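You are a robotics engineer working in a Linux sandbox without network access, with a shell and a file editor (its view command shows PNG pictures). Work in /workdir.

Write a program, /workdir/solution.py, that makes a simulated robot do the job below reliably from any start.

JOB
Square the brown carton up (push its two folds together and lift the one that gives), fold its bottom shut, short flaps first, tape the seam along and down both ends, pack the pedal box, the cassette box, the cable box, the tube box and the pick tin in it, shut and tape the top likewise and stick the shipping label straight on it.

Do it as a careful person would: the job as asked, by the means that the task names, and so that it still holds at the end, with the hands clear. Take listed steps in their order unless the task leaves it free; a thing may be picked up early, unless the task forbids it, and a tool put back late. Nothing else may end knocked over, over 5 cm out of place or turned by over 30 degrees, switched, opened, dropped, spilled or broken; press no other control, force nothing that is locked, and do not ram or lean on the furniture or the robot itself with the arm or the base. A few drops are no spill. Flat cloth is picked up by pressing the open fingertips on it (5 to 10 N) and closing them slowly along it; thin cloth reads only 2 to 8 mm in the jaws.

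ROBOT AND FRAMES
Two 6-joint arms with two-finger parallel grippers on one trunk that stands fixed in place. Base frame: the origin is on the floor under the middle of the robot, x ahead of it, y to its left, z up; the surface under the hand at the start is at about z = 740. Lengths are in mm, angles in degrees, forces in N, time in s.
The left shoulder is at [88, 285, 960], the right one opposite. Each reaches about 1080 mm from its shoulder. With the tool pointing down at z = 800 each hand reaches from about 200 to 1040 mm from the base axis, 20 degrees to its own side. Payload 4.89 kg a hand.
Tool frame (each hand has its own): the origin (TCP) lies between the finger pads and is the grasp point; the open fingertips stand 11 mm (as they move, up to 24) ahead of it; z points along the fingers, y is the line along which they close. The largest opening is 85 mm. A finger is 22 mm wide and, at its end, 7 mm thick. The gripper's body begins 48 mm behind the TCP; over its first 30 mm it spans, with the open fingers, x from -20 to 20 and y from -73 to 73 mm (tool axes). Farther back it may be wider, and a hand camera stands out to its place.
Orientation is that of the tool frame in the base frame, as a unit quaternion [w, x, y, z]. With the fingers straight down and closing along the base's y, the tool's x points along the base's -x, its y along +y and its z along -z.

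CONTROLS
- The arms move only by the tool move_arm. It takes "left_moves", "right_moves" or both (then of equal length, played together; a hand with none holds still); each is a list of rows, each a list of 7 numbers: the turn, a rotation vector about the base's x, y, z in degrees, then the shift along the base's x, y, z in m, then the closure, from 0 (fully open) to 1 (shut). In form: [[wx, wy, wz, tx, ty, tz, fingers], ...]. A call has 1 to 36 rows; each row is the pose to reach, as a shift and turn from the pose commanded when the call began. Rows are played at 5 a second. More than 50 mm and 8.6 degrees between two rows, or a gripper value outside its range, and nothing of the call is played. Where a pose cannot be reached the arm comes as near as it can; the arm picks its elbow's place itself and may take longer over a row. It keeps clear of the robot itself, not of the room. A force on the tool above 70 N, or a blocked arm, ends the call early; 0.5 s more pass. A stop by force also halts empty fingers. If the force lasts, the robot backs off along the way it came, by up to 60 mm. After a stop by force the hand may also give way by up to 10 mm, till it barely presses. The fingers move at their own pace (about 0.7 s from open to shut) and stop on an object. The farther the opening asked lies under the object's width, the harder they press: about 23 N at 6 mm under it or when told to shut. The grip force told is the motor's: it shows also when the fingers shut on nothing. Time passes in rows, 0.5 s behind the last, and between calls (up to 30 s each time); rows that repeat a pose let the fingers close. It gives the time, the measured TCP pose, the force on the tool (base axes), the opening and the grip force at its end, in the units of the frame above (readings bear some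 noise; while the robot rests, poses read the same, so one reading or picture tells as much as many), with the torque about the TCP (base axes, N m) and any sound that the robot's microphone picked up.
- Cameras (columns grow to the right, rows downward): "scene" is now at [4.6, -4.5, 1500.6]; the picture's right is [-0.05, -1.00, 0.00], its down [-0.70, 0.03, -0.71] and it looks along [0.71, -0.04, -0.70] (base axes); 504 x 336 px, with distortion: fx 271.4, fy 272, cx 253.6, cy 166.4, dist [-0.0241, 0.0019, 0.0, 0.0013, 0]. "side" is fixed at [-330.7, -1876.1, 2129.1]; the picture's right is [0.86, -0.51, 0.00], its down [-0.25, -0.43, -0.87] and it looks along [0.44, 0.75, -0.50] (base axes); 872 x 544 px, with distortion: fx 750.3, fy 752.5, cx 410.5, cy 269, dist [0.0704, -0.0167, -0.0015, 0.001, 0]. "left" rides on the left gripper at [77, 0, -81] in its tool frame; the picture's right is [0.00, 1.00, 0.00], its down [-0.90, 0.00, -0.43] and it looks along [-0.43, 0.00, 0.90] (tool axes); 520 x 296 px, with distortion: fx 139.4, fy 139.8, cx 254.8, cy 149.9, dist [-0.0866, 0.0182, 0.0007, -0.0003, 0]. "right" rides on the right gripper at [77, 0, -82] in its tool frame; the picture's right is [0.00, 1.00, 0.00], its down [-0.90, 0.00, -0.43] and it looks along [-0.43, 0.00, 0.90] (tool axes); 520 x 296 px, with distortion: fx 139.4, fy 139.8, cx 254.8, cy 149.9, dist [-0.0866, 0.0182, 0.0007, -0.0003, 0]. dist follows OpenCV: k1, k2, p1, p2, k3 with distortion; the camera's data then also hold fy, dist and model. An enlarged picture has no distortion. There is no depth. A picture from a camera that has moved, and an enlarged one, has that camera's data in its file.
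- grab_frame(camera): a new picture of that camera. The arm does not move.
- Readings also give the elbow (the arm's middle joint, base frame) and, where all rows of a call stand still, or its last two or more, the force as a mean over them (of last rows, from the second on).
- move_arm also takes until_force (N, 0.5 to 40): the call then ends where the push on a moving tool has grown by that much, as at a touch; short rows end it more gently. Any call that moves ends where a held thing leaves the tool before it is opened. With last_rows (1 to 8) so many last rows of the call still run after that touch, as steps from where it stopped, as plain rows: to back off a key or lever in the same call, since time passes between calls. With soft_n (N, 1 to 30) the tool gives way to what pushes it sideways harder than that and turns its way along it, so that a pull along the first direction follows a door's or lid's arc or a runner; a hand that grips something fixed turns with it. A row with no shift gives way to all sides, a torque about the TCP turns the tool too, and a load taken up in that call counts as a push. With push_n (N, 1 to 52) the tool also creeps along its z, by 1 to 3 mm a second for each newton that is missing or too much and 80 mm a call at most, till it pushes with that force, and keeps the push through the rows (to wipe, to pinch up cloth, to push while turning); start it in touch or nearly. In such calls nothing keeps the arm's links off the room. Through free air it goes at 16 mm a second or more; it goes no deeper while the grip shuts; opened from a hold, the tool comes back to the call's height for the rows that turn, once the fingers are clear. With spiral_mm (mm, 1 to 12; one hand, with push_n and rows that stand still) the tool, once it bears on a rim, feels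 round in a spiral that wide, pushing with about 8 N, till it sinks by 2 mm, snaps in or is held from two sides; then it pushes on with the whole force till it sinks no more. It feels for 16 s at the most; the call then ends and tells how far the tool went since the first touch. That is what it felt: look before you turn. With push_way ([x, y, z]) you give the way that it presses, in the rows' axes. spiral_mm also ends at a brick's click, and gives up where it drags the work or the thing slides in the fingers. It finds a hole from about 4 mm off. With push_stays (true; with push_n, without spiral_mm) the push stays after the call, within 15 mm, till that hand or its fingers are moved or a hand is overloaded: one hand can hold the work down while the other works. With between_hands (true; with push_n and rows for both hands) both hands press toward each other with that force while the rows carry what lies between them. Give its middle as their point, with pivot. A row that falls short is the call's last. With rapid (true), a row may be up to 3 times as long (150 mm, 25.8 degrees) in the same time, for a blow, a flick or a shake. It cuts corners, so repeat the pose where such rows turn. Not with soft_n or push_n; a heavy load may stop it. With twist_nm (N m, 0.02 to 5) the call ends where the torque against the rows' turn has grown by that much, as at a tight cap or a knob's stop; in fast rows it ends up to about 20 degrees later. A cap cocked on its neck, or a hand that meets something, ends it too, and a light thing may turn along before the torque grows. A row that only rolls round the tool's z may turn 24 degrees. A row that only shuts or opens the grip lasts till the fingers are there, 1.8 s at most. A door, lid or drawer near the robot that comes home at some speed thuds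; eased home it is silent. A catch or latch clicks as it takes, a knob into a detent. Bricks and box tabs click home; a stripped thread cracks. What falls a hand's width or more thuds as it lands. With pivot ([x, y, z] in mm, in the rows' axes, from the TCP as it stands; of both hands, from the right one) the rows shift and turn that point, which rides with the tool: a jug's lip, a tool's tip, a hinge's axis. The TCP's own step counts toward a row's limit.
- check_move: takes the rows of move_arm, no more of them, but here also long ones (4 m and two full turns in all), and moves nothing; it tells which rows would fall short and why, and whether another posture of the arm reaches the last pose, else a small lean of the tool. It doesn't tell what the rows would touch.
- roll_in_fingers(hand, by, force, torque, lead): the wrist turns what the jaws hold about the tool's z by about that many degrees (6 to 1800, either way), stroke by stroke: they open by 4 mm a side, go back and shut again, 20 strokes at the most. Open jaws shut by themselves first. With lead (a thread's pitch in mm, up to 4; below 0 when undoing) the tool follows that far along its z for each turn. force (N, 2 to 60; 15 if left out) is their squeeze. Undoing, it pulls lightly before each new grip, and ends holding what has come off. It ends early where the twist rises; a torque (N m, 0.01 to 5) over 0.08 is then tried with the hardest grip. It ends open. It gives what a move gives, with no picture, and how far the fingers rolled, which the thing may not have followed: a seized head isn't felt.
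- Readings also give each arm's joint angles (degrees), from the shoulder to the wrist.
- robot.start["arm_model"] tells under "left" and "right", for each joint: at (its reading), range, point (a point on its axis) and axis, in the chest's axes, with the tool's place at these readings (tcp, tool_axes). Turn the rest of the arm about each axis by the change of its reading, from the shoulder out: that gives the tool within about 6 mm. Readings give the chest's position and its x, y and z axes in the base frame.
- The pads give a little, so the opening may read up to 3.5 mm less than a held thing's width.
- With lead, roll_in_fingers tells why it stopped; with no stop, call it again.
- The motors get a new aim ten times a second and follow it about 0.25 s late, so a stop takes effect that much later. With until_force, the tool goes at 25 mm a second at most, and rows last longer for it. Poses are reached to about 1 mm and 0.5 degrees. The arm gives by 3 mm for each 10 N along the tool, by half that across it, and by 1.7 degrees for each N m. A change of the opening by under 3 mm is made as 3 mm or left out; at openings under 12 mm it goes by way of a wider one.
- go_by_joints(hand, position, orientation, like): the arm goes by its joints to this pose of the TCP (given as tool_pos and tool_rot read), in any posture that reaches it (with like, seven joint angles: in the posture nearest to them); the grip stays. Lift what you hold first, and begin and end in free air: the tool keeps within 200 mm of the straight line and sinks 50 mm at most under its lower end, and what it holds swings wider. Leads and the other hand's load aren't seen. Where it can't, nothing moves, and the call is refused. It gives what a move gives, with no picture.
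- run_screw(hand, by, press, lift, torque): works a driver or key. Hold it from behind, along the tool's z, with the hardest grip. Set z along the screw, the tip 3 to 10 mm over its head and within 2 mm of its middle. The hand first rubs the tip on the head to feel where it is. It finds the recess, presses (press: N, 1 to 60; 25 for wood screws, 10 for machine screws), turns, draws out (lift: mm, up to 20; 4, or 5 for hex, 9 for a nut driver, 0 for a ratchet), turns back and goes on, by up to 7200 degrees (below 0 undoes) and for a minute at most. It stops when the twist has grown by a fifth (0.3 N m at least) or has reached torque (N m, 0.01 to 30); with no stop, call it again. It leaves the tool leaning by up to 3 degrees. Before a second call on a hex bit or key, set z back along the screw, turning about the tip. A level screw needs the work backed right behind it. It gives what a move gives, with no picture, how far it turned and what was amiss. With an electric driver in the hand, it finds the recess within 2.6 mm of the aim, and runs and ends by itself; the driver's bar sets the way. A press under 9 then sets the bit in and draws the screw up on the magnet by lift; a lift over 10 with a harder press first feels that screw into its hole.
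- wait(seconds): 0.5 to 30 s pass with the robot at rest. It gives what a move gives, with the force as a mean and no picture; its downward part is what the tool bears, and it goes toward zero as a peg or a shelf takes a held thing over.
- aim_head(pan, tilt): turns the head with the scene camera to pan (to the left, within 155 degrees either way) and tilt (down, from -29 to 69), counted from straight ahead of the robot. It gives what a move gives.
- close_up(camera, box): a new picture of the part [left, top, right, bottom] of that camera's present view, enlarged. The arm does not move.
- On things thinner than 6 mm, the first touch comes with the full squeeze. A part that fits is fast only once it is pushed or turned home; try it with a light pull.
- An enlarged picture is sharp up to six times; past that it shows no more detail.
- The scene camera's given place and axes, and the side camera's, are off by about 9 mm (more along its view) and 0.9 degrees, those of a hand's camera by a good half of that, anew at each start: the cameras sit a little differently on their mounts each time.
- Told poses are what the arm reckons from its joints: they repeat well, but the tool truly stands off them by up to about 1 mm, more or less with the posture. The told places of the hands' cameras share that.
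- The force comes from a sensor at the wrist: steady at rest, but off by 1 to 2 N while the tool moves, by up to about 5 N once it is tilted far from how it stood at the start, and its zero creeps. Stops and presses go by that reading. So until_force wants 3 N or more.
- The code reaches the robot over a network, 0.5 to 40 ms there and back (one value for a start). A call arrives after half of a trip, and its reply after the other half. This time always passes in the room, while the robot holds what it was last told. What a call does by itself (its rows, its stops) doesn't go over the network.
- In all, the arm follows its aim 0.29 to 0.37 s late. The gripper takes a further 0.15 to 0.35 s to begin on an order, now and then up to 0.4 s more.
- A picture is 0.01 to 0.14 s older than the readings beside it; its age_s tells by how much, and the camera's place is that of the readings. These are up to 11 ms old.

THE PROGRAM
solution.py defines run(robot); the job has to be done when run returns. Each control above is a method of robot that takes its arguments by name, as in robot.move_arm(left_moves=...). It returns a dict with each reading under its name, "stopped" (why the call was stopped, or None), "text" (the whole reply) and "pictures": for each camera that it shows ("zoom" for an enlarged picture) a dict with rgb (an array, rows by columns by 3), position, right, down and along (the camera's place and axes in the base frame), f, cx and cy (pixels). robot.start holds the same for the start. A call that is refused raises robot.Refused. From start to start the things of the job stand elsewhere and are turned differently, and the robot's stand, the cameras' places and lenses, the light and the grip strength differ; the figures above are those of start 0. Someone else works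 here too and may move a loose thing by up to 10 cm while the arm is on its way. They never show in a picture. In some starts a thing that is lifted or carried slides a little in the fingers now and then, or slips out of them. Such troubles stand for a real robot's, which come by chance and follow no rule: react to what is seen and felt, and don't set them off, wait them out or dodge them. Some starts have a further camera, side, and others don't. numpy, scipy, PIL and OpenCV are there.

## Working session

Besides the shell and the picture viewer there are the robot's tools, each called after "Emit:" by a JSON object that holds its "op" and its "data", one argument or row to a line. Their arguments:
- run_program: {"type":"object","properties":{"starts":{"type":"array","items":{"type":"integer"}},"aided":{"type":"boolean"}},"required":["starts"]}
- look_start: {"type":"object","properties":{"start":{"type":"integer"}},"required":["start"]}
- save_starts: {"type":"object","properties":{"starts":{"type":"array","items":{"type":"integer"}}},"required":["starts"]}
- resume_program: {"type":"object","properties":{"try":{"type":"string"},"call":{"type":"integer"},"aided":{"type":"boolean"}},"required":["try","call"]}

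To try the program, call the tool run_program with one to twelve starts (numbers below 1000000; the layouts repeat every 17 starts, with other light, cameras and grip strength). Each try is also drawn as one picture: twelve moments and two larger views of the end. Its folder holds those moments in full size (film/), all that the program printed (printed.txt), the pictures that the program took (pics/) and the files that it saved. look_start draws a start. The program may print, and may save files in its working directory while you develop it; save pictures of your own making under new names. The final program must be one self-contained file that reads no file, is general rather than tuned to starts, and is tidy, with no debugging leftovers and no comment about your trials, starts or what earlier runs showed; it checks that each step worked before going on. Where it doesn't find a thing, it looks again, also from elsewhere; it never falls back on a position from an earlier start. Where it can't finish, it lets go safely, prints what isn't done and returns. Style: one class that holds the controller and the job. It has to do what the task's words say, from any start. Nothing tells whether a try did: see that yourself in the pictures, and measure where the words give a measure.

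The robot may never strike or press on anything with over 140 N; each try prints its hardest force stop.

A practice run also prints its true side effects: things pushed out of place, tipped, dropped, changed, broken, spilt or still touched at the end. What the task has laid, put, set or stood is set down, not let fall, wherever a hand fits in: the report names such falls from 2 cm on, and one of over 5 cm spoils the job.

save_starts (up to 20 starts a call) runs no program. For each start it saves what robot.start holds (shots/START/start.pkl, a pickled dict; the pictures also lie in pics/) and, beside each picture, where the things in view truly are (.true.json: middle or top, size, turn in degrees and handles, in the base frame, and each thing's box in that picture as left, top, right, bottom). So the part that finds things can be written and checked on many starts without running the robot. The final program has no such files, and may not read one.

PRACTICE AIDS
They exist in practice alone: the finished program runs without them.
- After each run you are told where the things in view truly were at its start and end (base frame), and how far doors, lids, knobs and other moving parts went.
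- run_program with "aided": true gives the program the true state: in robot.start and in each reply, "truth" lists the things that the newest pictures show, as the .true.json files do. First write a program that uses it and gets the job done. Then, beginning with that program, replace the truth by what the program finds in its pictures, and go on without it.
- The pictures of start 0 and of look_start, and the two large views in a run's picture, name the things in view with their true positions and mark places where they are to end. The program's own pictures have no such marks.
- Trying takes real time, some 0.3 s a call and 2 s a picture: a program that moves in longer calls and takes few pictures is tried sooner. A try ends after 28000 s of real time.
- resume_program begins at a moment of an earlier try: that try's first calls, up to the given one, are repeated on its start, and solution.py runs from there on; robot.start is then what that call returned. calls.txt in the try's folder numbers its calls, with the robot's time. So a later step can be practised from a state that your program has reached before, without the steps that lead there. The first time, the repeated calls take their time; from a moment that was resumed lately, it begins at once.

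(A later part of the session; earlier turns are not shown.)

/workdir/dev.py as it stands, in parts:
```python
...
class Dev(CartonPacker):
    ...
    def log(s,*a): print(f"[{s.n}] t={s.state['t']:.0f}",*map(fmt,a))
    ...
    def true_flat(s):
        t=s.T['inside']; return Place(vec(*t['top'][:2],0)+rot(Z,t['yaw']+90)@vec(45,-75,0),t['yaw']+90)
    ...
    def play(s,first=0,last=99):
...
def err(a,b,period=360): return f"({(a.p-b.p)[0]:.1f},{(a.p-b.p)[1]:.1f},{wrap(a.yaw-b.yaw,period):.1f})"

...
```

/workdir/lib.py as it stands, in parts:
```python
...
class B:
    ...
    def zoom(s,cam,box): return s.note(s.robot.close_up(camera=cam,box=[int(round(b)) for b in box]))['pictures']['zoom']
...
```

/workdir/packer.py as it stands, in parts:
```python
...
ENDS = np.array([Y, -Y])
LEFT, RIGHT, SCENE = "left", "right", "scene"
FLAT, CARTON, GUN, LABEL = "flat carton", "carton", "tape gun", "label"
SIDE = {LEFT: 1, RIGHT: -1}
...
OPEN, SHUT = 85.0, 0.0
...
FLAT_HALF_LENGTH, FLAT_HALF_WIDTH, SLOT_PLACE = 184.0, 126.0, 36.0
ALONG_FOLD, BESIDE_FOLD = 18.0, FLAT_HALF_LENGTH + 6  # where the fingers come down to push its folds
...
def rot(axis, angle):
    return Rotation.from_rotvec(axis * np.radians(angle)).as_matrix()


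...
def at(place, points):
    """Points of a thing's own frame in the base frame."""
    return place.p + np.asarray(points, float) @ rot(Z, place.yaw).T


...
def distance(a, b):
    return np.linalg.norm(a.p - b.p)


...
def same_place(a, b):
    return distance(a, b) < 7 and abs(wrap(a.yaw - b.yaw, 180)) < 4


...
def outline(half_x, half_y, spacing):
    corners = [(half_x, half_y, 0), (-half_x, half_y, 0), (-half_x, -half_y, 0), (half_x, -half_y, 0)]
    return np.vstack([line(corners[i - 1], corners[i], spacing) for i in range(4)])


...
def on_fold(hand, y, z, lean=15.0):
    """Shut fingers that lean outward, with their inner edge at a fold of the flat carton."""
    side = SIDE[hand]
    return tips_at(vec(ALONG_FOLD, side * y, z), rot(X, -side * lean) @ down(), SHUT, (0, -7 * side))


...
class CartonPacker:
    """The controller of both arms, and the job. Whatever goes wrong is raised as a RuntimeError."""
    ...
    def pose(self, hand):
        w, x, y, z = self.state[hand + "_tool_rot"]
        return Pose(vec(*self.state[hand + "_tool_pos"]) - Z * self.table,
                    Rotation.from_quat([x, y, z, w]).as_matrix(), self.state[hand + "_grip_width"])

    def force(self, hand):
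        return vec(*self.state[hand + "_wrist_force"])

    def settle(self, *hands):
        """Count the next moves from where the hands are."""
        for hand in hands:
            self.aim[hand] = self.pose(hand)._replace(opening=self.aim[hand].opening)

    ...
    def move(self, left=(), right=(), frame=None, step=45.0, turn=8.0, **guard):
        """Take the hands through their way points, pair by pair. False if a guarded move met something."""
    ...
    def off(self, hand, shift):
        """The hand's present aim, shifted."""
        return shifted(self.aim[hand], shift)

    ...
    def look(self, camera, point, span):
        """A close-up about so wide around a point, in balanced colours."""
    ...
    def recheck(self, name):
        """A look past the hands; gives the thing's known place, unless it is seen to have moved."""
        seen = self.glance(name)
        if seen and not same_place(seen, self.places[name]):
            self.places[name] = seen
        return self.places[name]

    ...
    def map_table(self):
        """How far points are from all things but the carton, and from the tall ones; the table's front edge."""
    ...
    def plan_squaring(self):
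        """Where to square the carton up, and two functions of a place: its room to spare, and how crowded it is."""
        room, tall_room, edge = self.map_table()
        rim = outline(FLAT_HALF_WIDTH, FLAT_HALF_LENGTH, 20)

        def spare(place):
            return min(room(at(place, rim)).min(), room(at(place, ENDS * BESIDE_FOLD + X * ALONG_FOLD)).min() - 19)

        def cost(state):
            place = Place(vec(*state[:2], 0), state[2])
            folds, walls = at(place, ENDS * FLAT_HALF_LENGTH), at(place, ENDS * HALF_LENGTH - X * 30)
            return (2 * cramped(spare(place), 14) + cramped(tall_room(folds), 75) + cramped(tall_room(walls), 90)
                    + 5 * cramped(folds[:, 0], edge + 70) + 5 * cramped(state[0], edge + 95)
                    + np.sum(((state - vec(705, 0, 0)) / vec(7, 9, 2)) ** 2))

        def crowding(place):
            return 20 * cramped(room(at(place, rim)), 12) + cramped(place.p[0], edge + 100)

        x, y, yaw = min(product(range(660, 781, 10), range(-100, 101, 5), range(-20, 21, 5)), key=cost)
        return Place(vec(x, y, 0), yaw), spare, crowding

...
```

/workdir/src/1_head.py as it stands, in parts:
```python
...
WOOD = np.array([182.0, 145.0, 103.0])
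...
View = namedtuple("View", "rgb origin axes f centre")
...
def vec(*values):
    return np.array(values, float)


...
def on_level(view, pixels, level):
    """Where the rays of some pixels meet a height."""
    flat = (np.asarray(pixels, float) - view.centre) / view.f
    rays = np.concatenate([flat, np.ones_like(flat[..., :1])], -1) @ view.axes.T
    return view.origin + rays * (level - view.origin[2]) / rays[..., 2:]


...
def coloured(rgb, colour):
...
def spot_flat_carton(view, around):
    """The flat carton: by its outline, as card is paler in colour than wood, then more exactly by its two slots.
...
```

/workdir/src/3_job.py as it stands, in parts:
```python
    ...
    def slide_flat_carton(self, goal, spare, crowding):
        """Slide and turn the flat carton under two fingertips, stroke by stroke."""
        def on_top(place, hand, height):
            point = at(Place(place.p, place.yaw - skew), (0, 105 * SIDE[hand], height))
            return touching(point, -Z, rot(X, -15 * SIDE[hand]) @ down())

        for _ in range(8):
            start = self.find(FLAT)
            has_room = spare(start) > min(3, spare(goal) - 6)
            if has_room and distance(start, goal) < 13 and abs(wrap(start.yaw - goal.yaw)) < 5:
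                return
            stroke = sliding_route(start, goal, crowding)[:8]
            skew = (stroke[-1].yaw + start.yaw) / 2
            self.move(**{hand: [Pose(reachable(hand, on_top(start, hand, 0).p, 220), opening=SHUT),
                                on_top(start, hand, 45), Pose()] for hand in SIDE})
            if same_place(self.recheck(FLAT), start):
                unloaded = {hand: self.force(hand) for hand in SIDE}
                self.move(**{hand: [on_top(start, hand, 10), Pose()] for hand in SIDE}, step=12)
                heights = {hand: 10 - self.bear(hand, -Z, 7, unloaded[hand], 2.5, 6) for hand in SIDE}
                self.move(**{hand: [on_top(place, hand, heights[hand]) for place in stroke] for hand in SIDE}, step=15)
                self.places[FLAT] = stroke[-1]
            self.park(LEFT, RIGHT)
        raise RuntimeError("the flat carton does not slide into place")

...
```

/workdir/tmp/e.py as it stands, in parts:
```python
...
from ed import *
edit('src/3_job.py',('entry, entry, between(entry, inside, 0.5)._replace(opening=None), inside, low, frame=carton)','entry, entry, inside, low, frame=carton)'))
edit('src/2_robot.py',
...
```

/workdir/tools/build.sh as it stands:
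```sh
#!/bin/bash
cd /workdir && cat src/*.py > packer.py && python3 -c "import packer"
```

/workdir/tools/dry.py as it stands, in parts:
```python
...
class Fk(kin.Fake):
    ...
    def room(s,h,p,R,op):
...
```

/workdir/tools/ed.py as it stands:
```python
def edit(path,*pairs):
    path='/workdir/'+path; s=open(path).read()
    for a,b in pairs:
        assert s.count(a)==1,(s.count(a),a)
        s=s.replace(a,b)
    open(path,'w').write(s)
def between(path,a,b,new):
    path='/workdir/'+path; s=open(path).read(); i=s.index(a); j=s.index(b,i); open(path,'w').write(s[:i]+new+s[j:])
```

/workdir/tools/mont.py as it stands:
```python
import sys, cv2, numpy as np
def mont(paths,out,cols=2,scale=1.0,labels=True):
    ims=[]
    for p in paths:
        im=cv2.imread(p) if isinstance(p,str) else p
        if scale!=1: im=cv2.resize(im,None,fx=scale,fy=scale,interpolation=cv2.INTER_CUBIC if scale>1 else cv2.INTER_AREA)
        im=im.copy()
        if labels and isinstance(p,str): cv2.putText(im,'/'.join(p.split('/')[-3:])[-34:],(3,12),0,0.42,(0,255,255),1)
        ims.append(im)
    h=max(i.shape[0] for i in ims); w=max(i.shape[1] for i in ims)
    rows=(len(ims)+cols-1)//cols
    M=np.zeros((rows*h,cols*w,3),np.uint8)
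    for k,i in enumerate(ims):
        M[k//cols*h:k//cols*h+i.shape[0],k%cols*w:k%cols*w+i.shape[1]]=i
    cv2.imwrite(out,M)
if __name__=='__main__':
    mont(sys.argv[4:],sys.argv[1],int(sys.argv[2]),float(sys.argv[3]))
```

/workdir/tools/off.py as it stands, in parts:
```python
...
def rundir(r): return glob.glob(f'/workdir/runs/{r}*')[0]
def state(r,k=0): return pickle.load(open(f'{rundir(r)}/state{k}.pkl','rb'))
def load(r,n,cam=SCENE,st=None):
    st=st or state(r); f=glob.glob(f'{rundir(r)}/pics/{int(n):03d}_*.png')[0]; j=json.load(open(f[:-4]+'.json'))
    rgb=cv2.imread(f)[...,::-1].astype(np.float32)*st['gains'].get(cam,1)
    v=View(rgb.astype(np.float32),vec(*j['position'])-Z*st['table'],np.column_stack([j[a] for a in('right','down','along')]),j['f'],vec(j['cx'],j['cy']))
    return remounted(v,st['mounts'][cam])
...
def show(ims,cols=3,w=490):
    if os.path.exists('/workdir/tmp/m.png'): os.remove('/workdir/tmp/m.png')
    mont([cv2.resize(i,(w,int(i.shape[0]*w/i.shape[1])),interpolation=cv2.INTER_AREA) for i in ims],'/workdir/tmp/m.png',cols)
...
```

```bash
cd /workdir
sed -n 771,776p src/1_head.py; cat tmp/flatset.py; python3 - <<'E'
import sys; sys.path.insert(0,'/workdir/tools')
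from off import *
def raw(r,n,gain=None):
    f=glob.glob(f'{rundir(r)}/pics/{int(n):03d}_*.png')[0]; j=json.load(open(f[:-4]+'.json'))
    rgb=cv2.imread(f)[...,::-1].astype(np.float32)
    if gain is None: gain=(WOOD/np.median(rgb[coloured(rgb,'wood')],0)).astype(np.float32)
    return View(rgb*gain,vec(*j['position'])-Z*740,np.column_stack([j[a] for a in('right','down','along')]),j['f'],vec(j['cx'],j['cy'])),gain
for r,ns in (('113_start123',(69,72,76,78,82,85,89,91,146,148,158,160,173,175)),('113_start131',(67,70,83,86,99,101,118,120,137,139))):
    _,g=raw(r,6)
    for n in ns:
        v,_=raw(r,n,g); mid=on_level(v,vec(v.rgb.shape[1]/2,v.rgb.shape[0]/2)[None],11)[0]
        f=spot_flat_carton(v,mid); print(r[-3:],n,f.place.p,round(f.place.yaw,1),round(f.fit,2))
E
```

```text
                     (4, 2, 1))
    place = Place(vec(*exact[:2], 0), wrap(exact[2]))
    return Found(place, max(fit(rough), fit(exact)) if max(depths) > 1.5 * min(depths) else 0.0)


def facing_edges(view, place, size):
"""flat carton pictures with truth, and the picture of the first hold"""
import sys,re; sys.path.insert(0,'/workdir/tools')
from off import *
def cases():
    out=[]
    for f in sorted(glob.glob('/workdir/runs/*/notes.txt')):
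        d=os.path.dirname(f); r=os.path.basename(d); L=open(f).read().split('\n')
        if not os.path.exists(d+'/state0.pkl'): continue
        ks=[i for i,l in enumerate(L) if 'flat err' in l]
        if not ks: continue
        i=ks[-1]; g=[l for l in L[:i] if 'glance flat' in l and '(' in l][-2:]
        if len(g)<2: continue
        num=lambda l: vec(*map(float,re.search(r'\(([^)]*)\)',l)[1].split(',')))
        n=[int(l[1:l.index(']')]) for l in g]
        out.append(dict(run=r,calls=n,err=num(L[i]),est=num(g[0]),fit=float(g[0].split()[-1])))
    return out
if __name__=='__main__':
    for c in cases()[-6:]: print(c)
    print(len(cases()), sorted(c['fit'] for c in cases()))
123 69 [704.  -97.6   0. ] 71.2 0.85
123 72 [697.8 -94.3   0. ] 75.1 0.4
123 76 [703.9 -97.8   0. ] 71.2 0.78
123 78 [697.3 -94.2   0. ] 75.5 0.37
123 82 [703.8 -97.7   0. ] 71.2 0.89
123 85 [697.7 -95.    0. ] 75.1 0.43
123 89 [704.1 -97.4   0. ] 71.2 0.78
123 91 [698.6 -93.3   0. ] 74.9 0.43
123 146 [703.9 -97.6   0. ] 71.3 0.75
123 148 [ 704.  -100.3    0. ] 70.5 0.36
123 158 [708.1 -31.2   0. ] 8.6 0.86
123 160 [708.1 -31.1   0. ] 8.6 0.52
123 173 [708.5 -28.5   0. ] 2.2 0.85
123 175 [709.8 -28.3   0. ] 2.3 0.82
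131 67 [802.  -35.1   0. ] 21.4 0.82
131 70 [794.3 -30.8   0. ] 25.2 0.23
131 83 [748.7 -27.9   0. ] 3.5 0.97
131 86 [748.  -28.4   0. ] 3.4 0.35
131 99 [739.6 -25.1   0. ] -0.5 0.95
131 101 [737.8 -24.8   0. ] -0.4 0.89
131 118 [737.8 -25.    0. ] -0.5 0.82
131 120 [739.9 -25.    0. ] -0.5 0.91
131 137 [740.3 -25.    0. ] -0.4 0.98
131 139 [737.8 -25.1   0. ] -0.5 0.86
```

```bash
cd /workdir && grep -n "recheck" src/*.py; python3 - <<'E'
import sys; sys.path.insert(0,'tools')
from ed import edit
edit('src/3_job.py',("""            if same_place(self.recheck(FLAT), start):
""","""            if distance(self.recheck(FLAT), start) < 25:
"""))
E
sh tools/build.sh
cat > solution.py <<'E'
from dev import *
class W(Dev):
    def push_folds(s,flat,f):
        s.log('flat',flat,'err',err(flat,s.true_flat()),'table',s.table,s.T['inside']['top'])
        u={h:s.force(h) for h in SIDE}
        try: return super().push_folds(flat,f)
        except RuntimeError as e:
            for h in SIDE: s.log(h,(s.pose(h).p-flat.p)@rot(Z,flat.yaw),'want',on_fold(h,BESIDE_FOLD,7).p,'F',s.force(h)-u[h])
            raise
    def call(s,c,**a):
        r=super().call(c,**a)
        if a.get('until_force')==7: s.log(r['stopped'])
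        return r
    def overfold(s,a): raise RuntimeError('enough')
def run(robot): W(robot).play(0,1)
E
```

```text
src/2_robot.py:238:    def recheck(self, name):
src/3_job.py:54:            if same_place(self.recheck(FLAT), start):
src/3_job.py:247:        carton = self.recheck(CARTON)
src/3_job.py:270:        carton = self.recheck(CARTON)
src/3_job.py:677:        entry, carton = entry._replace(R=grasp.grip.R), self.recheck(CARTON)
src/3_job.py:730:        carton, top, R = self.recheck(CARTON), self.height + 2, pinching(90, 45)
```

Emit:
{"op": "run_program", "data": {
  "starts": [131,123],
  "aided": true
}}

```text
start 131: the program crashed; ended at 0 s after 0 calls; force stops 0; side effects: none; picture: runs/114_start131/film.png
truly, at the start (base frame, mm): pedal box middle [871.0, 372.0, 764.0], turned -87.0 degrees; brown carton inside top [720.0, 40.0, 818.0], turned -68.0 degrees; cassette box middle [781.0, 371.0, 780.0], turned -92.0 degrees; cable box middle [686.0, 381.0, 759.0], turned -86.0 degrees; tube box middle [842.0, 260.0, 762.0], turned -2.0 degrees; pick tin middle [702.0, 266.0, 755.0], turned 4.0 degrees; shipping label middle [812.0, -489.0, 815.0], turned -110.0 degrees; white order tray middle [776.0, 331.0, 746.0], turned -90.0 degrees; brown carton back bottom flap middle [734.0, -116.0, 751.0], turned to 0.0 degrees (shut 90.0, open 0.0); brown carton front bottom flap middle [679.0, 23.0, 742.0], turned to 0.0 degrees (shut 90.0, open 0.0); brown carton left bottom flap middle [670.0, 58.0, 748.0], turned to 0.0 degrees (shut 90.0, open 0.0); brown carton left wall middle [749.0, 89.0, 748.0], turned to 2.0 degrees (shut 90.0, open 0.0); brown carton back wall middle [816.0, -83.0, 751.0], turned to 178.0 degrees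 (shut 90.0, open 0.0); brown carton left top flap middle [828.0, 120.0, 748.0], turned to 0.0 degrees (shut 90.0, open 0.0); red tape gun middle [767.0, -276.0, 769.0], turned 6.0 degrees; brown carton right wall middle [829.0, -116.0, 744.0], turned to 2.0 degrees (shut 90.0, open 0.0)
truly, at the end (base frame, mm): pedal box middle [871.0, 372.0, 764.0], turned -87.0 degrees; brown carton inside top [720.0, 40.0, 818.0], turned -68.0 degrees; cassette box middle [781.0, 371.0, 780.0], turned -92.0 degrees; cable box middle [686.0, 381.0, 759.0], turned -86.0 degrees; tube box middle [842.0, 260.0, 762.0], turned -2.0 degrees; pick tin middle [702.0, 266.0, 755.0], turned 4.0 degrees; shipping label middle [812.0, -489.0, 815.0], turned -110.0 degrees; white order tray middle [776.0, 331.0, 746.0], turned -90.0 degrees; brown carton back bottom flap middle [734.0, -116.0, 751.0], turned to 0.0 degrees (shut 90.0, open 0.0); brown carton front bottom flap middle [679.0, 23.0, 742.0], turned to 0.0 degrees (shut 90.0, open 0.0); brown carton left bottom flap middle [670.0, 58.0, 748.0], turned to 0.0 degrees (shut 90.0, open 0.0); brown carton left wall middle [749.0, 89.0, 748.0], turned to 2.0 degrees (shut 90.0, open 0.0); brown carton back wall middle [816.0, -83.0, 751.0], turned to 178.0 degrees (shut 90.0, open 0.0); brown carton left top flap middle [828.0, 120.0, 748.0], turned to 0.0 degrees (shut 90.0, open 0.0); red tape gun middle [767.0, -276.0, 769.0], turned 6.0 degrees; brown carton right wall middle [829.0, -116.0, 744.0], turned to 2.0 degrees (shut 90.0, open 0.0)
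truly, parts that move: brown carton back bottom flap turns from 90 (shut) to 0 (open) degrees: 0 at the start, 0 to 0 on the way, 0 at the end; brown carton front bottom flap turns from 90 (shut) to 0 (open) degrees: 0 at the start, 0 to 0 on the way, 0 at the end; brown carton left bottom flap turns from 90 (shut) to 0 (open) degrees: 0 at the start, 0 to 0 on the way, 0 at the end; brown carton left wall turns from 90 (shut) to 0 (open) degrees: 2 at the start, 2 to 2 on the way, 2 at the end; brown carton back wall turns from 90 (shut) to 0 (open) degrees: 178 at the start, 178 to 178 on the way, 178 at the end; brown carton left top flap turns from 90 (shut) to 0 (open) degrees: 0 at the start, 0 to 0 on the way, 0 at the end; brown carton right wall turns from 90 (shut) to 0 (open) degrees: 2 at the start, 2 to 2 on the way, 2 at the end
Traceback (most recent call last):
  File "solution.py", line 1, in <module>
    from dev import *
ModuleNotFoundError: No module named 'dev'

start 123: the program crashed; ended at 0 s after 0 calls; force stops 0; side effects: none; picture: runs/114_start123/film.png
truly, at the start (base frame, mm): brown carton middle [621.0, -77.0, 742.0], turned -19.0 degrees; pedal box middle [507.0, 300.0, 764.0], turned 84.0 degrees; brown carton inside top [606.0, -119.0, 818.0], turned -19.0 degrees; cassette box middle [596.0, 286.0, 780.0], turned 79.0 degrees; cable box middle [688.0, 262.0, 759.0], turned 85.0 degrees; tube box middle [554.0, 406.0, 762.0], turned 169.0 degrees; pick tin middle [691.0, 378.0, 755.0], turned 175.0 degrees; shipping label middle [645.0, -586.0, 815.0], turned -71.0 degrees; brown carton front bottom flap middle [591.0, -161.0, 742.0], turned to 0.0 degrees (shut 90.0, open 0.0); brown carton left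 bottom flap middle [559.0, -146.0, 748.0], turned to 0.0 degrees (shut 90.0, open 0.0); white order tray middle [607.0, 325.0, 746.0], turned 81.0 degrees; brown carton back bottom flap middle [733.0, -211.0, 751.0], turned to 0.0 degrees (shut 90.0, open 0.0); brown carton left wall middle [587.0, -66.0, 748.0], turned to 2.0 degrees (shut 90.0, open 0.0); brown carton back wall middle [762.0, -127.0, 751.0], turned to 178.0 degrees (shut 90.0, open 0.0); red tape gun middle [652.0, -394.0, 769.0], turned -1.0 degrees; brown carton left top flap middle [615.0, 15.0, 748.0], turned to 0.0 degrees (shut 90.0, open 0.0)
truly, at the end (base frame, mm): brown carton middle [621.0, -77.0, 742.0], turned -19.0 degrees; pedal box middle [507.0, 300.0, 764.0], turned 84.0 degrees; brown carton inside top [606.0, -119.0, 818.0], turned -19.0 degrees; cassette box middle [596.0, 286.0, 780.0], turned 79.0 degrees; cable box middle [688.0, 262.0, 759.0], turned 85.0 degrees; tube box middle [554.0, 406.0, 762.0], turned 169.0 degrees; pick tin middle [691.0, 378.0, 755.0], turned 175.0 degrees; shipping label middle [645.0, -586.0, 815.0], turned -71.0 degrees; brown carton front bottom flap middle [591.0, -161.0, 742.0], turned to 0.0 degrees (shut 90.0, open 0.0); brown carton left bottom flap middle [559.0, -146.0, 748.0], turned to 0.0 degrees (shut 90.0, open 0.0); white order tray middle [607.0, 325.0, 746.0], turned 81.0 degrees; brown carton back bottom flap middle [733.0, -211.0, 751.0], turned to 0.0 degrees (shut 90.0, open 0.0); brown carton left wall middle [587.0, -66.0, 748.0], turned to 2.0 degrees (shut 90.0, open 0.0); brown carton back wall middle [762.0, -127.0, 751.0], turned to 178.0 degrees (shut 90.0, open 0.0); red tape gun middle [652.0, -394.0, 769.0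], turned -1.0 degrees; brown carton left top flap middle [615.0, 15.0, 748.0], turned to 0.0 degrees (shut 90.0, open 0.0)
truly, parts that move: brown carton front bottom flap turns from 90 (shut) to 0 (open) degrees: 0 at the start, 0 to 0 on the way, 0 at the end; brown carton left bottom flap turns from 90 (shut) to 0 (open) degrees: 0 at the start, 0 to 0 on the way, 0 at the end; brown carton back bottom flap turns from 90 (shut) to 0 (open) degrees: 0 at the start, 0 to 0 on the way, 0 at the end; brown carton left wall turns from 90 (shut) to 0 (open) degrees: 2 at the start, 2 to 2 on the way, 2 at the end; brown carton back wall turns from 90 (shut) to 0 (open) degrees: 178 at the start, 178 to 178 on the way, 178 at the end; brown carton left top flap turns from 90 (shut) to 0 (open) degrees: 0 at the start, 0 to 0 on the way, 0 at the end
Traceback (most recent call last):
  File "solution.py", line 1, in <module>
    from dev import *
ModuleNotFoundError: No module named 'dev'
```

```bash
cd /workdir && head -3 runs/112_start115/solution.py; sed -i '1i import sys; sys.path.insert(0,"/workdir")' solution.py; head -3 solution.py
```

```text
import sys; sys.path[:0]=['/workdir','/workdir/tmp']
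from dev import *
class W(Dev):
import sys; sys.path.insert(0,"/workdir")
from dev import *
class W(Dev):
```

Emit:
{"op": "run_program", "data": {
  "starts": [131,123],
  "aided": true
}}

```text
start 131: the program ran to its end; ended at 111 s after 100 calls; force stops 0; side effects: wj carton right is still touched; wj carton left is still touched; picture: runs/115_start131/film.png
truly, at the start (base frame, mm): pedal box middle [871.0, 372.0, 764.0], turned -87.0 degrees; brown carton inside top [720.0, 40.0, 818.0], turned -68.0 degrees; cassette box middle [781.0, 371.0, 780.0], turned -92.0 degrees; cable box middle [686.0, 381.0, 759.0], turned -86.0 degrees; tube box middle [842.0, 260.0, 762.0], turned -2.0 degrees; pick tin middle [702.0, 266.0, 755.0], turned 4.0 degrees; shipping label middle [812.0, -489.0, 815.0], turned -110.0 degrees; white order tray middle [776.0, 331.0, 746.0], turned -90.0 degrees; brown carton back bottom flap middle [734.0, -116.0, 751.0], turned to 0.0 degrees (shut 90.0, open 0.0); brown carton front bottom flap middle [679.0, 23.0, 742.0], turned to 0.0 degrees (shut 90.0, open 0.0); brown carton left bottom flap middle [670.0, 58.0, 748.0], turned to 0.0 degrees (shut 90.0, open 0.0); brown carton left wall middle [749.0, 89.0, 748.0], turned to 2.0 degrees (shut 90.0, open 0.0); brown carton back wall middle [816.0, -83.0, 751.0], turned to 178.0 degrees (shut 90.0, open 0.0); brown carton left top flap middle [828.0, 120.0, 748.0], turned to 0.0 degrees (shut 90.0, open 0.0); red tape gun middle [767.0, -276.0, 769.0], turned 6.0 degrees; brown carton right wall middle [829.0, -116.0, 744.0], turned to 2.0 degrees (shut 90.0, open 0.0)
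truly, at the end (base frame, mm): brown carton middle [639.0, 0.0, 898.0], turned -90.0 degrees; pedal box middle [871.0, 372.0, 764.0], turned -87.0 degrees; brown carton inside top [716.0, -3.0, 943.0], turned -90.0 degrees; cassette box middle [781.0, 371.0, 780.0], turned -92.0 degrees; cable box middle [686.0, 381.0, 759.0], turned -86.0 degrees; tube box middle [842.0, 260.0, 762.0], turned -2.0 degrees; pick tin middle [702.0, 266.0, 755.0], turned 4.0 degrees; shipping label middle [812.0, -489.0, 815.0], turned -110.0 degrees; brown carton left wall middle [715.0, 106.0, 905.0], turned to 85.9 degrees (shut 90.0, open 0.0); brown carton right wall middle [716.0, -117.0, 891.0], turned to 85.9 degrees (shut 90.0, open 0.0); brown carton right bottom flap middle [716.0, -122.0, 976.0], turned to 0.0 degrees (shut 90.0, open 0.0); brown carton left top flap middle [715.0, 112.0, 820.0], turned to 0.0 degrees (shut 90.0, open 0.0); brown carton left bottom flap middle [715.0, 101.0, 990.0], turned to 0.0 degrees (shut 90.0, open 0.0); brown carton right top flap middle [716.0, -111.0, 806.0], turned to -0.0 degrees (shut 90.0, open 0.0); brown carton back wall middle [792.0, -10.0, 898.0], turned to 94.1 degrees (shut 90.0, open 0.0); brown carton back bottom flap middle [792.0, -16.0, 986.0], turned to 0.1 degrees (shut 90.0, open 0.0)
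truly, parts that move: brown carton back bottom flap turns from 90 (shut) to 0 (open) degrees: 0 at the start, 0 to 0.1 on the way, 0.1 at the end; brown carton front bottom flap turns from 90 (shut) to 0 (open) degrees: 0 at the start, 0 to 0.1 on the way, 0.1 at the end; brown carton left bottom flap turns from 90 (shut) to 0 (open) degrees: 0 at the start, 0 to 0 on the way, 0 at the end; brown carton left wall turns from 90 (shut) to 0 (open) degrees: 2 at the start, 2 to 92.3 on the way, 85.9 at the end; brown carton back wall turns from 90 (shut) to 0 (open) degrees: 178 at the start, 87.7 to 178 on the way, 94.1 at the end; brown carton left top flap turns from 90 (shut) to 0 (open) degrees: 0 at the start, 0 to 0 on the way, 0 at the end; brown carton right wall turns from 90 (shut) to 0 (open) degrees: 2 at the start, 2 to 92.3 on the way, 85.9 at the end; brown carton front top flap turns from 90 (shut) to 0 (open) degrees: 0 at the start, 0 to 0.1 on the way, 0.1 at the end
[90] t=81 flat (727,-6,-1.5) err (1.5,-0.9,0.5) table 739.8 (683.0 71.0 818.0)
[91] t=84 None
[100] t=111 FAILED 1 Traceback (most recent call last):
  File "/workdir/dev.py", line 60, in play
    try: step()
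         ~~~~^^
  File "/workdir/packer.py", line 1378, in square_up
    self.overfold(52)
    ~~~~~~~~~~~~~^^^^
  File "solution.py", line 15, in overfold
    def overfold(s,a): raise RuntimeError('enough')
                       ^^^^^^^^^^^^^^^^^^^^^^^^^^^^
RuntimeError: enough

start 123: the program ran to its end; ended at 116 s after 101 calls; force stops 0; side effects: wj carton right is still touched; wj carton left is still touched; picture: runs/115_start123/film.png
truly, at the start (base frame, mm): brown carton middle [621.0, -77.0, 742.0], turned -19.0 degrees; pedal box middle [507.0, 300.0, 764.0], turned 84.0 degrees; brown carton inside top [606.0, -119.0, 818.0], turned -19.0 degrees; cassette box middle [596.0, 286.0, 780.0], turned 79.0 degrees; cable box middle [688.0, 262.0, 759.0], turned 85.0 degrees; tube box middle [554.0, 406.0, 762.0], turned 169.0 degrees; pick tin middle [691.0, 378.0, 755.0], turned 175.0 degrees; shipping label middle [645.0, -586.0, 815.0], turned -71.0 degrees; brown carton front bottom flap middle [591.0, -161.0, 742.0], turned to 0.0 degrees (shut 90.0, open 0.0); brown carton left bottom flap middle [559.0, -146.0, 748.0], turned to 0.0 degrees (shut 90.0, open 0.0); white order tray middle [607.0, 325.0, 746.0], turned 81.0 degrees; brown carton back bottom flap middle [733.0, -211.0, 751.0], turned to 0.0 degrees (shut 90.0, open 0.0); brown carton left wall middle [587.0, -66.0, 748.0], turned to 2.0 degrees (shut 90.0, open 0.0); brown carton back wall middle [762.0, -127.0, 751.0], turned to 178.0 degrees (shut 90.0, open 0.0); red tape gun middle [652.0, -394.0, 769.0], turned -1.0 degrees; brown carton left top flap middle [615.0, 15.0, 748.0], turned to 0.0 degrees (shut 90.0, open 0.0)
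truly, at the end (base frame, mm): brown carton middle [630.0, -11.0, 900.0], turned -90.0 degrees; pedal box middle [507.0, 300.0, 764.0], turned 84.0 degrees; brown carton inside top [706.0, -14.0, 945.0], turned -90.0 degrees; cassette box middle [596.0, 286.0, 780.0], turned 79.0 degrees; cable box middle [688.0, 262.0, 759.0], turned 85.0 degrees; tube box middle [554.0, 406.0, 762.0], turned 169.0 degrees; pick tin middle [691.0, 378.0, 755.0], turned 175.0 degrees; shipping label middle [645.0, -586.0, 815.0], turned -71.0 degrees; brown carton right wall middle [707.0, -127.0, 893.0], turned to 86.4 degrees (shut 90.0, open 0.0); brown carton left wall middle [706.0, 96.0, 907.0], turned to 86.4 degrees (shut 90.0, open 0.0); brown carton left top flap middle [706.0, 101.0, 822.0], turned to 0.3 degrees (shut 90.0, open 0.0); brown carton right bottom flap middle [706.0, -132.0, 978.0], turned to -0.0 degrees (shut 90.0, open 0.0); brown carton right top flap middle [706.0, -122.0, 808.0], turned to -0.0 degrees (shut 90.0, open 0.0); brown carton left bottom flap middle [706.0, 91.0, 992.0], turned to 0.0 degrees (shut 90.0, open 0.0); brown carton back wall middle [783.0, -20.0, 900.0], turned to 93.6 degrees (shut 90.0, open 0.0); brown carton back bottom flap middle [783.0, -25.0, 988.0], turned to 0.4 degrees (shut 90.0, open 0.0)
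truly, parts that move: brown carton front bottom flap turns from 90 (shut) to 0 (open) degrees: 0 at the start, 0 to 0.1 on the way, 0.1 at the end; brown carton left bottom flap turns from 90 (shut) to 0 (open) degrees: 0 at the start, 0 to 0 on the way, 0 at the end; brown carton back bottom flap turns from 90 (shut) to 0 (open) degrees: 0 at the start, 0 to 0.5 on the way, 0.4 at the end; brown carton left wall turns from 90 (shut) to 0 (open) degrees: 2 at the start, 2 to 90.8 on the way, 86.4 at the end; brown carton back wall turns from 90 (shut) to 0 (open) degrees: 178 at the start, 89.2 to 178 on the way, 93.6 at the end; brown carton left top flap turns from 90 (shut) to 0 (open) degrees: 0 at the start, 0 to 0.4 on the way, 0.3 at the end; brown carton front top flap turns from 90 (shut) to 0 (open) degrees: 0 at the start, 0 to 0.3 on the way, 0.3 at the end; brown carton right bottom flap turns from 90 (shut) to 0 (open) degrees: -0 at the start, -0.1 to -0 on the way, -0 at the end
[91] t=86 flat (702,-40,2.0) err (2.8,-0.4,0.0) table 739.9 (652.0 34.0 818.0)
[92] t=89 None
[101] t=116 FAILED 1 Traceback (most recent call last):
  File "/workdir/dev.py", line 60, in play
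    try: step()
         ~~~~^^
  File "/workdir/packer.py", line 1378, in square_up
    self.overfold(52)
    ~~~~~~~~~~~~~^^^^
  File "solution.py", line 15, in overfold
    def overfold(s,a): raise RuntimeError('enough')
                       ^^^^^^^^^^^^^^^^^^^^^^^^^^^^
RuntimeError: enough
```

```bash
cd /workdir && cat > solution.py <<'E'
import sys; sys.path.insert(0,"/workdir")
from dev import *
def run(robot):
    s=Dev(robot); s.table=739.8; s.settle(LEFT,RIGHT)
    s.call('grab_frame',camera='scene'); flat=s.true_flat(); s.log(flat,s.T['inside'])
    def tell(u):
        for h in SIDE: s.log(h,(s.pose(h).p-flat.p)@rot(Z,flat.yaw),'want',on_fold(h,BESIDE_FOLD,7).p,'open',s.pose(h).opening,on_fold(h,BESIDE_FOLD,7).opening,'F',s.force(h)-u[h])
    u={h:s.force(h) for h in SIDE}; tell(u)
    for h in SIDE: s.aim[h]=s.aim[h]._replace(opening=SHUT)
    s.log(s.move(**{h:[s.off(h,-Z*53)] for h in SIDE},step=20,until_force=7),s.state['stopped']); tell(u)
    for h in SIDE:
        v=s.look(h,s.pose(h).p,150); cv2.imwrite(h+'.png',v.rgb[...,::-1].clip(0,255))
E
```

```text
(no output)
```

Emit:
{"op": "resume_program", "data": {
  "try": "113_start131",
  "call": 90,
  "aided": true
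}}

```text
start 131: the program ran to its end; ended at 83 s after 6 calls; force stops 0; side effects: wj gun is still touched; picture: runs/116_start131/film.png
truly, at the start (base frame, mm): pedal box middle [871.0, 372.0, 764.0], turned -87.0 degrees; brown carton inside top [720.0, 40.0, 818.0], turned -68.0 degrees; cassette box middle [781.0, 371.0, 780.0], turned -92.0 degrees; cable box middle [686.0, 381.0, 759.0], turned -86.0 degrees; tube box middle [842.0, 260.0, 762.0], turned -2.0 degrees; pick tin middle [702.0, 266.0, 755.0], turned 4.0 degrees; shipping label middle [812.0, -489.0, 815.0], turned -110.0 degrees; white order tray middle [776.0, 331.0, 746.0], turned -90.0 degrees; brown carton back bottom flap middle [734.0, -116.0, 751.0], turned to 0.0 degrees (shut 90.0, open 0.0); brown carton front bottom flap middle [679.0, 23.0, 742.0], turned to 0.0 degrees (shut 90.0, open 0.0); brown carton left bottom flap middle [670.0, 58.0, 748.0], turned to 0.0 degrees (shut 90.0, open 0.0); brown carton left wall middle [749.0, 89.0, 748.0], turned to 2.0 degrees (shut 90.0, open 0.0); brown carton back wall middle [816.0, -83.0, 751.0], turned to 178.0 degrees (shut 90.0, open 0.0); brown carton left top flap middle [828.0, 120.0, 748.0], turned to 0.0 degrees (shut 90.0, open 0.0); red tape gun middle [767.0, -276.0, 769.0], turned 6.0 degrees; brown carton right wall middle [829.0, -116.0, 744.0], turned to 2.0 degrees (shut 90.0, open 0.0)
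truly, at the end (base frame, mm): brown carton middle [728.0, 70.0, 742.0], turned -90.0 degrees; pedal box middle [871.0, 372.0, 764.0], turned -87.0 degrees; brown carton inside top [683.0, 70.0, 818.0], turned -90.0 degrees; cassette box middle [781.0, 371.0, 780.0], turned -92.0 degrees; cable box middle [686.0, 381.0, 759.0], turned -86.0 degrees; tube box middle [842.0, 260.0, 762.0], turned -2.0 degrees; pick tin middle [702.0, 266.0, 755.0], turned 4.0 degrees; shipping label middle [812.0, -489.0, 815.0], turned -110.0 degrees; red tape gun middle [767.0, -276.0, 769.0], turned 6.0 degrees; brown carton left wall middle [728.0, 105.0, 748.0], turned to 2.0 degrees (shut 90.0, open 0.0); brown carton right wall middle [726.0, -115.0, 744.0], turned to 2.0 degrees (shut 90.0, open 0.0); brown carton left top flap middle [813.0, 104.0, 748.0], turned to 0.0 degrees (shut 90.0, open 0.0); brown carton right top flap middle [811.0, -116.0, 744.0], turned to -0.0 degrees (shut 90.0, open 0.0); brown carton back wall middle [727.0, -80.0, 751.0], turned to 178.0 degrees (shut 90.0, open 0.0); brown carton left bottom flap middle [643.0, 106.0, 748.0], turned to 0.0 degrees (shut 90.0, open 0.0); white order tray middle [776.0, 331.0, 746.0], turned -90.0 degrees
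truly, parts that move: brown carton back bottom flap turns from 90 (shut) to 0 (open) degrees: 0 at the start, 0 to 0 on the way, 0 at the end; brown carton front bottom flap turns from 90 (shut) to 0 (open) degrees: 0 at the start, 0 to 0.1 on the way, 0.1 at the end; brown carton left bottom flap turns from 90 (shut) to 0 (open) degrees: 0 at the start, 0 to 0 on the way, 0 at the end; brown carton left wall turns from 90 (shut) to 0 (open) degrees: 2 at the start, 2 to 2 on the way, 2 at the end; brown carton back wall turns from 90 (shut) to 0 (open) degrees: 178 at the start, 178 to 178 on the way, 178 at the end; brown carton left top flap turns from 90 (shut) to 0 (open) degrees: 0 at the start, 0 to 0 on the way, 0 at the end; brown carton right wall turns from 90 (shut) to 0 (open) degrees: 2 at the start, 2 to 2 on the way, 2 at the end; brown carton front top flap turns from 90 (shut) to 0 (open) degrees: 0 at the start, 0 to 0.1 on the way, 0.1 at the end
[1] t=80 (728,-5,0.0) {'name': 'brown carton inside', 'top': [683.0, 70.0, 818.0], 'size': [208.0, 138.0], 'yaw': -90.0, 'stamp': 1}
[1] t=80 left [ 19.7 201.1  81.4] want [ 18.  203.   28.6] open 0.00 0.00 F [0. 0. 0.]
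[1] t=80 right [  17.1 -204.4   81.5] want [  18.  -203.    28.6] open 0.00 0.00 F [0. 0. 0.]
[2] t=83 False stopped in row 3 (right hand): the force on the tool changed by as much as was asked; the commanded pose now lies on the row's line, as far along as the tool got
[2] t=83 left [ 19.6 201.3  40.9] want [ 18.  203.   28.6] open 0.00 0.00 F [-0.4 -0.6 -0.8]
[2] t=83 right [  17.  -204.2   41.1] want [  18.  -203.    28.6] open 0.00 0.00 F [ 0.1 -0.2  0.3]
[ WARN:0@70.865] global loadsave.cpp:1063 imwrite_ Unsupported depth image for selected encoder is fallbacked to CV_8U.
```

```bash
cd /workdir && python3 - <<'E'
import sys; sys.path.insert(0,'tools')
from off import *
ims=[cv2.imread('runs/116_start131/right.png')]
d='runs/113_start131/pics/'
for n in (99,101,139):
    im=cv2.imread(glob.glob(d+f'{n:03d}_*.png')[0]); cv2.putText(im,str(n),(4,30),0,1,(255,255,0),2); ims.append(im)
show([cv2.resize(i,(600,400)) for i in ims],2,600)
E
grep -n "def room_around" -A22 src/1_head.py; grep -n "def cramped" -A4 src/1_head.py
```

```text
874:def room_around(view, mask, discs):
875-    """A function that gives how far points on the table are from a mask and from some discs."""
876-    spacing, points = 5.0, MIDDLE + grid(400, 500, 5.0)
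877-    taken = sample(view, morph(mask, cv2.MORPH_OPEN, 3).astype(np.float32), points) > 0.5
878-    for middle, radius in discs:
879-        taken |= np.linalg.norm((points - middle)[..., :2], axis=-1) < radius
880-    room = spacing * (distance_transform_edt(~taken) - distance_transform_edt(taken))
881-    return lambda spots: map_coordinates(room, (np.atleast_2d(spots) - points[0, 0]).T[:2] / spacing,
882-                                         order=1, mode="nearest")
883-
884-
885-def front_edge(view):
886-    """Where the bright table top ends toward the robot."""
887-    points = vec(560, 0, 0) + grid(190, 250, 2.0)
888-    profile = np.median(sample(view, view.rgb.mean(2), points), 1)
889-    steps = np.correlate(profile, np.repeat((-1, 1), 10), "valid")
890-    return points[np.argmax(steps) + 10, 0, 0]
891-
892-
893-def cramped(room, needed):
894-    return np.mean(np.maximum(needed - room, 0) ** 2)
895-
896-
893:def cramped(room, needed):
894-    return np.mean(np.maximum(needed - room, 0) ** 2)
895-
896-
897-def sliding_route(start, goal, crowding):
```

View /workdir/tmp/m.png

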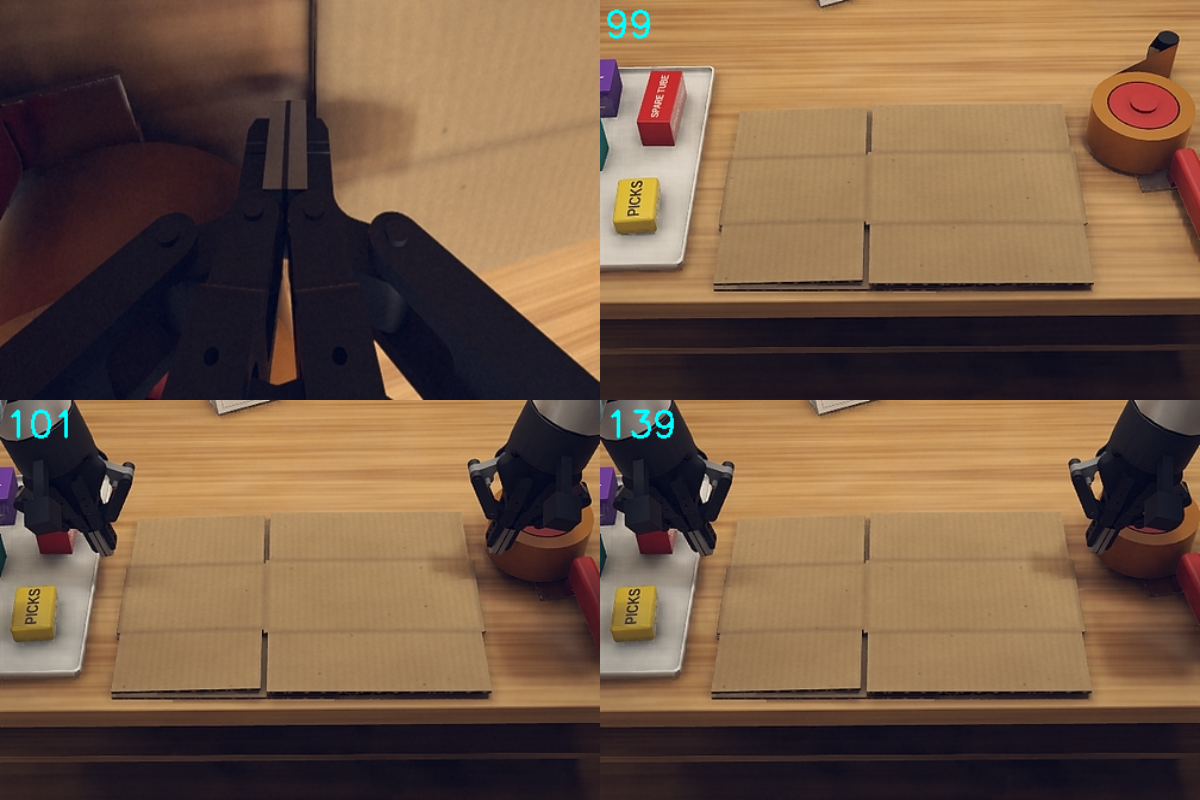

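```bash
cd /workdir && cp packer.py tmp/packer_old.py && python3 - <<'E'
import sys; sys.path.insert(0,'tools')
from ed import edit
edit('src/3_job.py',("""        rim = outline(FLAT_HALF_WIDTH, FLAT_HALF_LENGTH, 20)

        def spare(place):
            return min(room(at(place, rim)).min(), room(at(place, ENDS * BESIDE_FOLD + X * ALONG_FOLD)).min() - 19)
""","""        rim, tips = outline(FLAT_HALF_WIDTH, FLAT_HALF_LENGTH, 20), ENDS * BESIDE_FOLD + X * ALONG_FOLD
        knuckles = np.vstack([tips + ENDS * 36 + X * x for x in (-20, 0, 20)])

        def spare(place):
            return min(room(at(place, rim)).min(), room(at(place, tips)).min() - 19,
                       tall_room(at(place, knuckles)).min())
"""))
E
sh tools/build.sh; cat > tmp/plans.py <<'E'
import sys; sys.path[:0]=['/workdir/tools','/workdir/tmp']
from off import *
import packer_old
def planner(mod,r,shift=0):
    st=state(r); d=rundir(r)
    fs=[f for f in sorted(glob.glob(d+'/pics/*zoom.json')) if 55<int(os.path.basename(f)[:3])<75 and json.load(open(f))['position'][2]>1400]
    f=min(fs,key=lambda f:json.load(open(f))['f']); v=load(r,os.path.basename(f)[:3],SCENE,st)
    s=mod.CartonPacker.__new__(mod.CartonPacker); s.find=lambda n: st['places'][n]; s.look=lambda *a:v
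    return s.plan_squaring(),s.map_table()
seen=set()
for d in sorted(glob.glob('/workdir/runs/09[67]_*/state0.pkl')):
    r=d.split('/')[-2]; k=int(r.split('start')[1])%17
    if k in seen: continue
    seen.add(k)
    (g0,sp0,_),_=planner(packer_old,r); (g1,sp1,_),(room,tall,_)=planner(packer,r)
    kn=lambda g: tall(at(g,np.vstack([ENDS*(BESIDE_FOLD+36)+X*(ALONG_FOLD+x) for x in (-20,0,20)]))).reshape(3,2).min(0)
    print(k,r,'old',g0.p[:2],g0.yaw,round(sp0(g0)),kn(g0),'new',g1.p[:2],g1.yaw,round(sp1(g1)),kn(g1))
E
time python3 tmp/plans.py
```

```text
10 096_start61 old [700.  30.] -5 18 [46.6 20.4] new [700.  30.] -5 18 [46.6 20.4]
11 096_start62 old [720. -55.] 0 14 [34.  46.7] new [720. -55.] 0 14 [34.  46.7]
12 096_start63 old [710.  -5.] -5 8 [34.7 20.4] new [710.  -5.] -5 8 [34.7 20.4]
13 096_start64 old [710. -65.] 0 16 [34.8 78.5] new [710. -65.] 0 16 [34.8 78.5]
14 096_start65 old [680.  45.] -5 29 [177.3  16.7] new [680.  45.] -5 17 [177.3  16.7]
15 096_start66 old [740.  10.] -5 14 [34.7 20.5] new [740.  10.] -5 14 [34.7 20.5]
16 096_start67 old [700.   0.] 0 53 [89. 75.] new [700.   0.] 0 53 [89. 75.]
1 096_start69 old [700.   0.] 0 45 [94.  22.6] new [700.   0.] 0 23 [94.  22.6]
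2 097_start70 old [720.  45.] 0 14 [54.  19.4] new [720.  45.] 0 14 [54.  19.4]
3 097_start71 old [680. -40.] -5 13 [32.4 22.8] new [680. -40.] -5 13 [32.4 22.8]
4 097_start72 old [700. -40.] 0 21 [34. 64.] new [700. -40.] 0 21 [34. 64.]
5 097_start73 old [700.   0.] 0 32 [47.6 54.1] new [700.   0.] 0 32 [47.6 54.1]
6 097_start74 old [700.  20.] 0 46 [69.1 34. ] new [700.  20.] 0 34 [69.1 34. ]
7 097_start75 old [660. -55.] -10 4 [24.2 -9.4] new [780. -60.] 5 0 [20.2 19.5]
8 097_start76 old [720. -10.] 0 15 [49.  82.8] new [720. -10.] 0 15 [49.  82.8]
9 097_start77 old [710.  75.] 0 16 [94.  21.6] new [710.  75.] 0 16 [94.  21.6]
real	0m24.366s
user	0m22.354s
sys	0m0.509s
```

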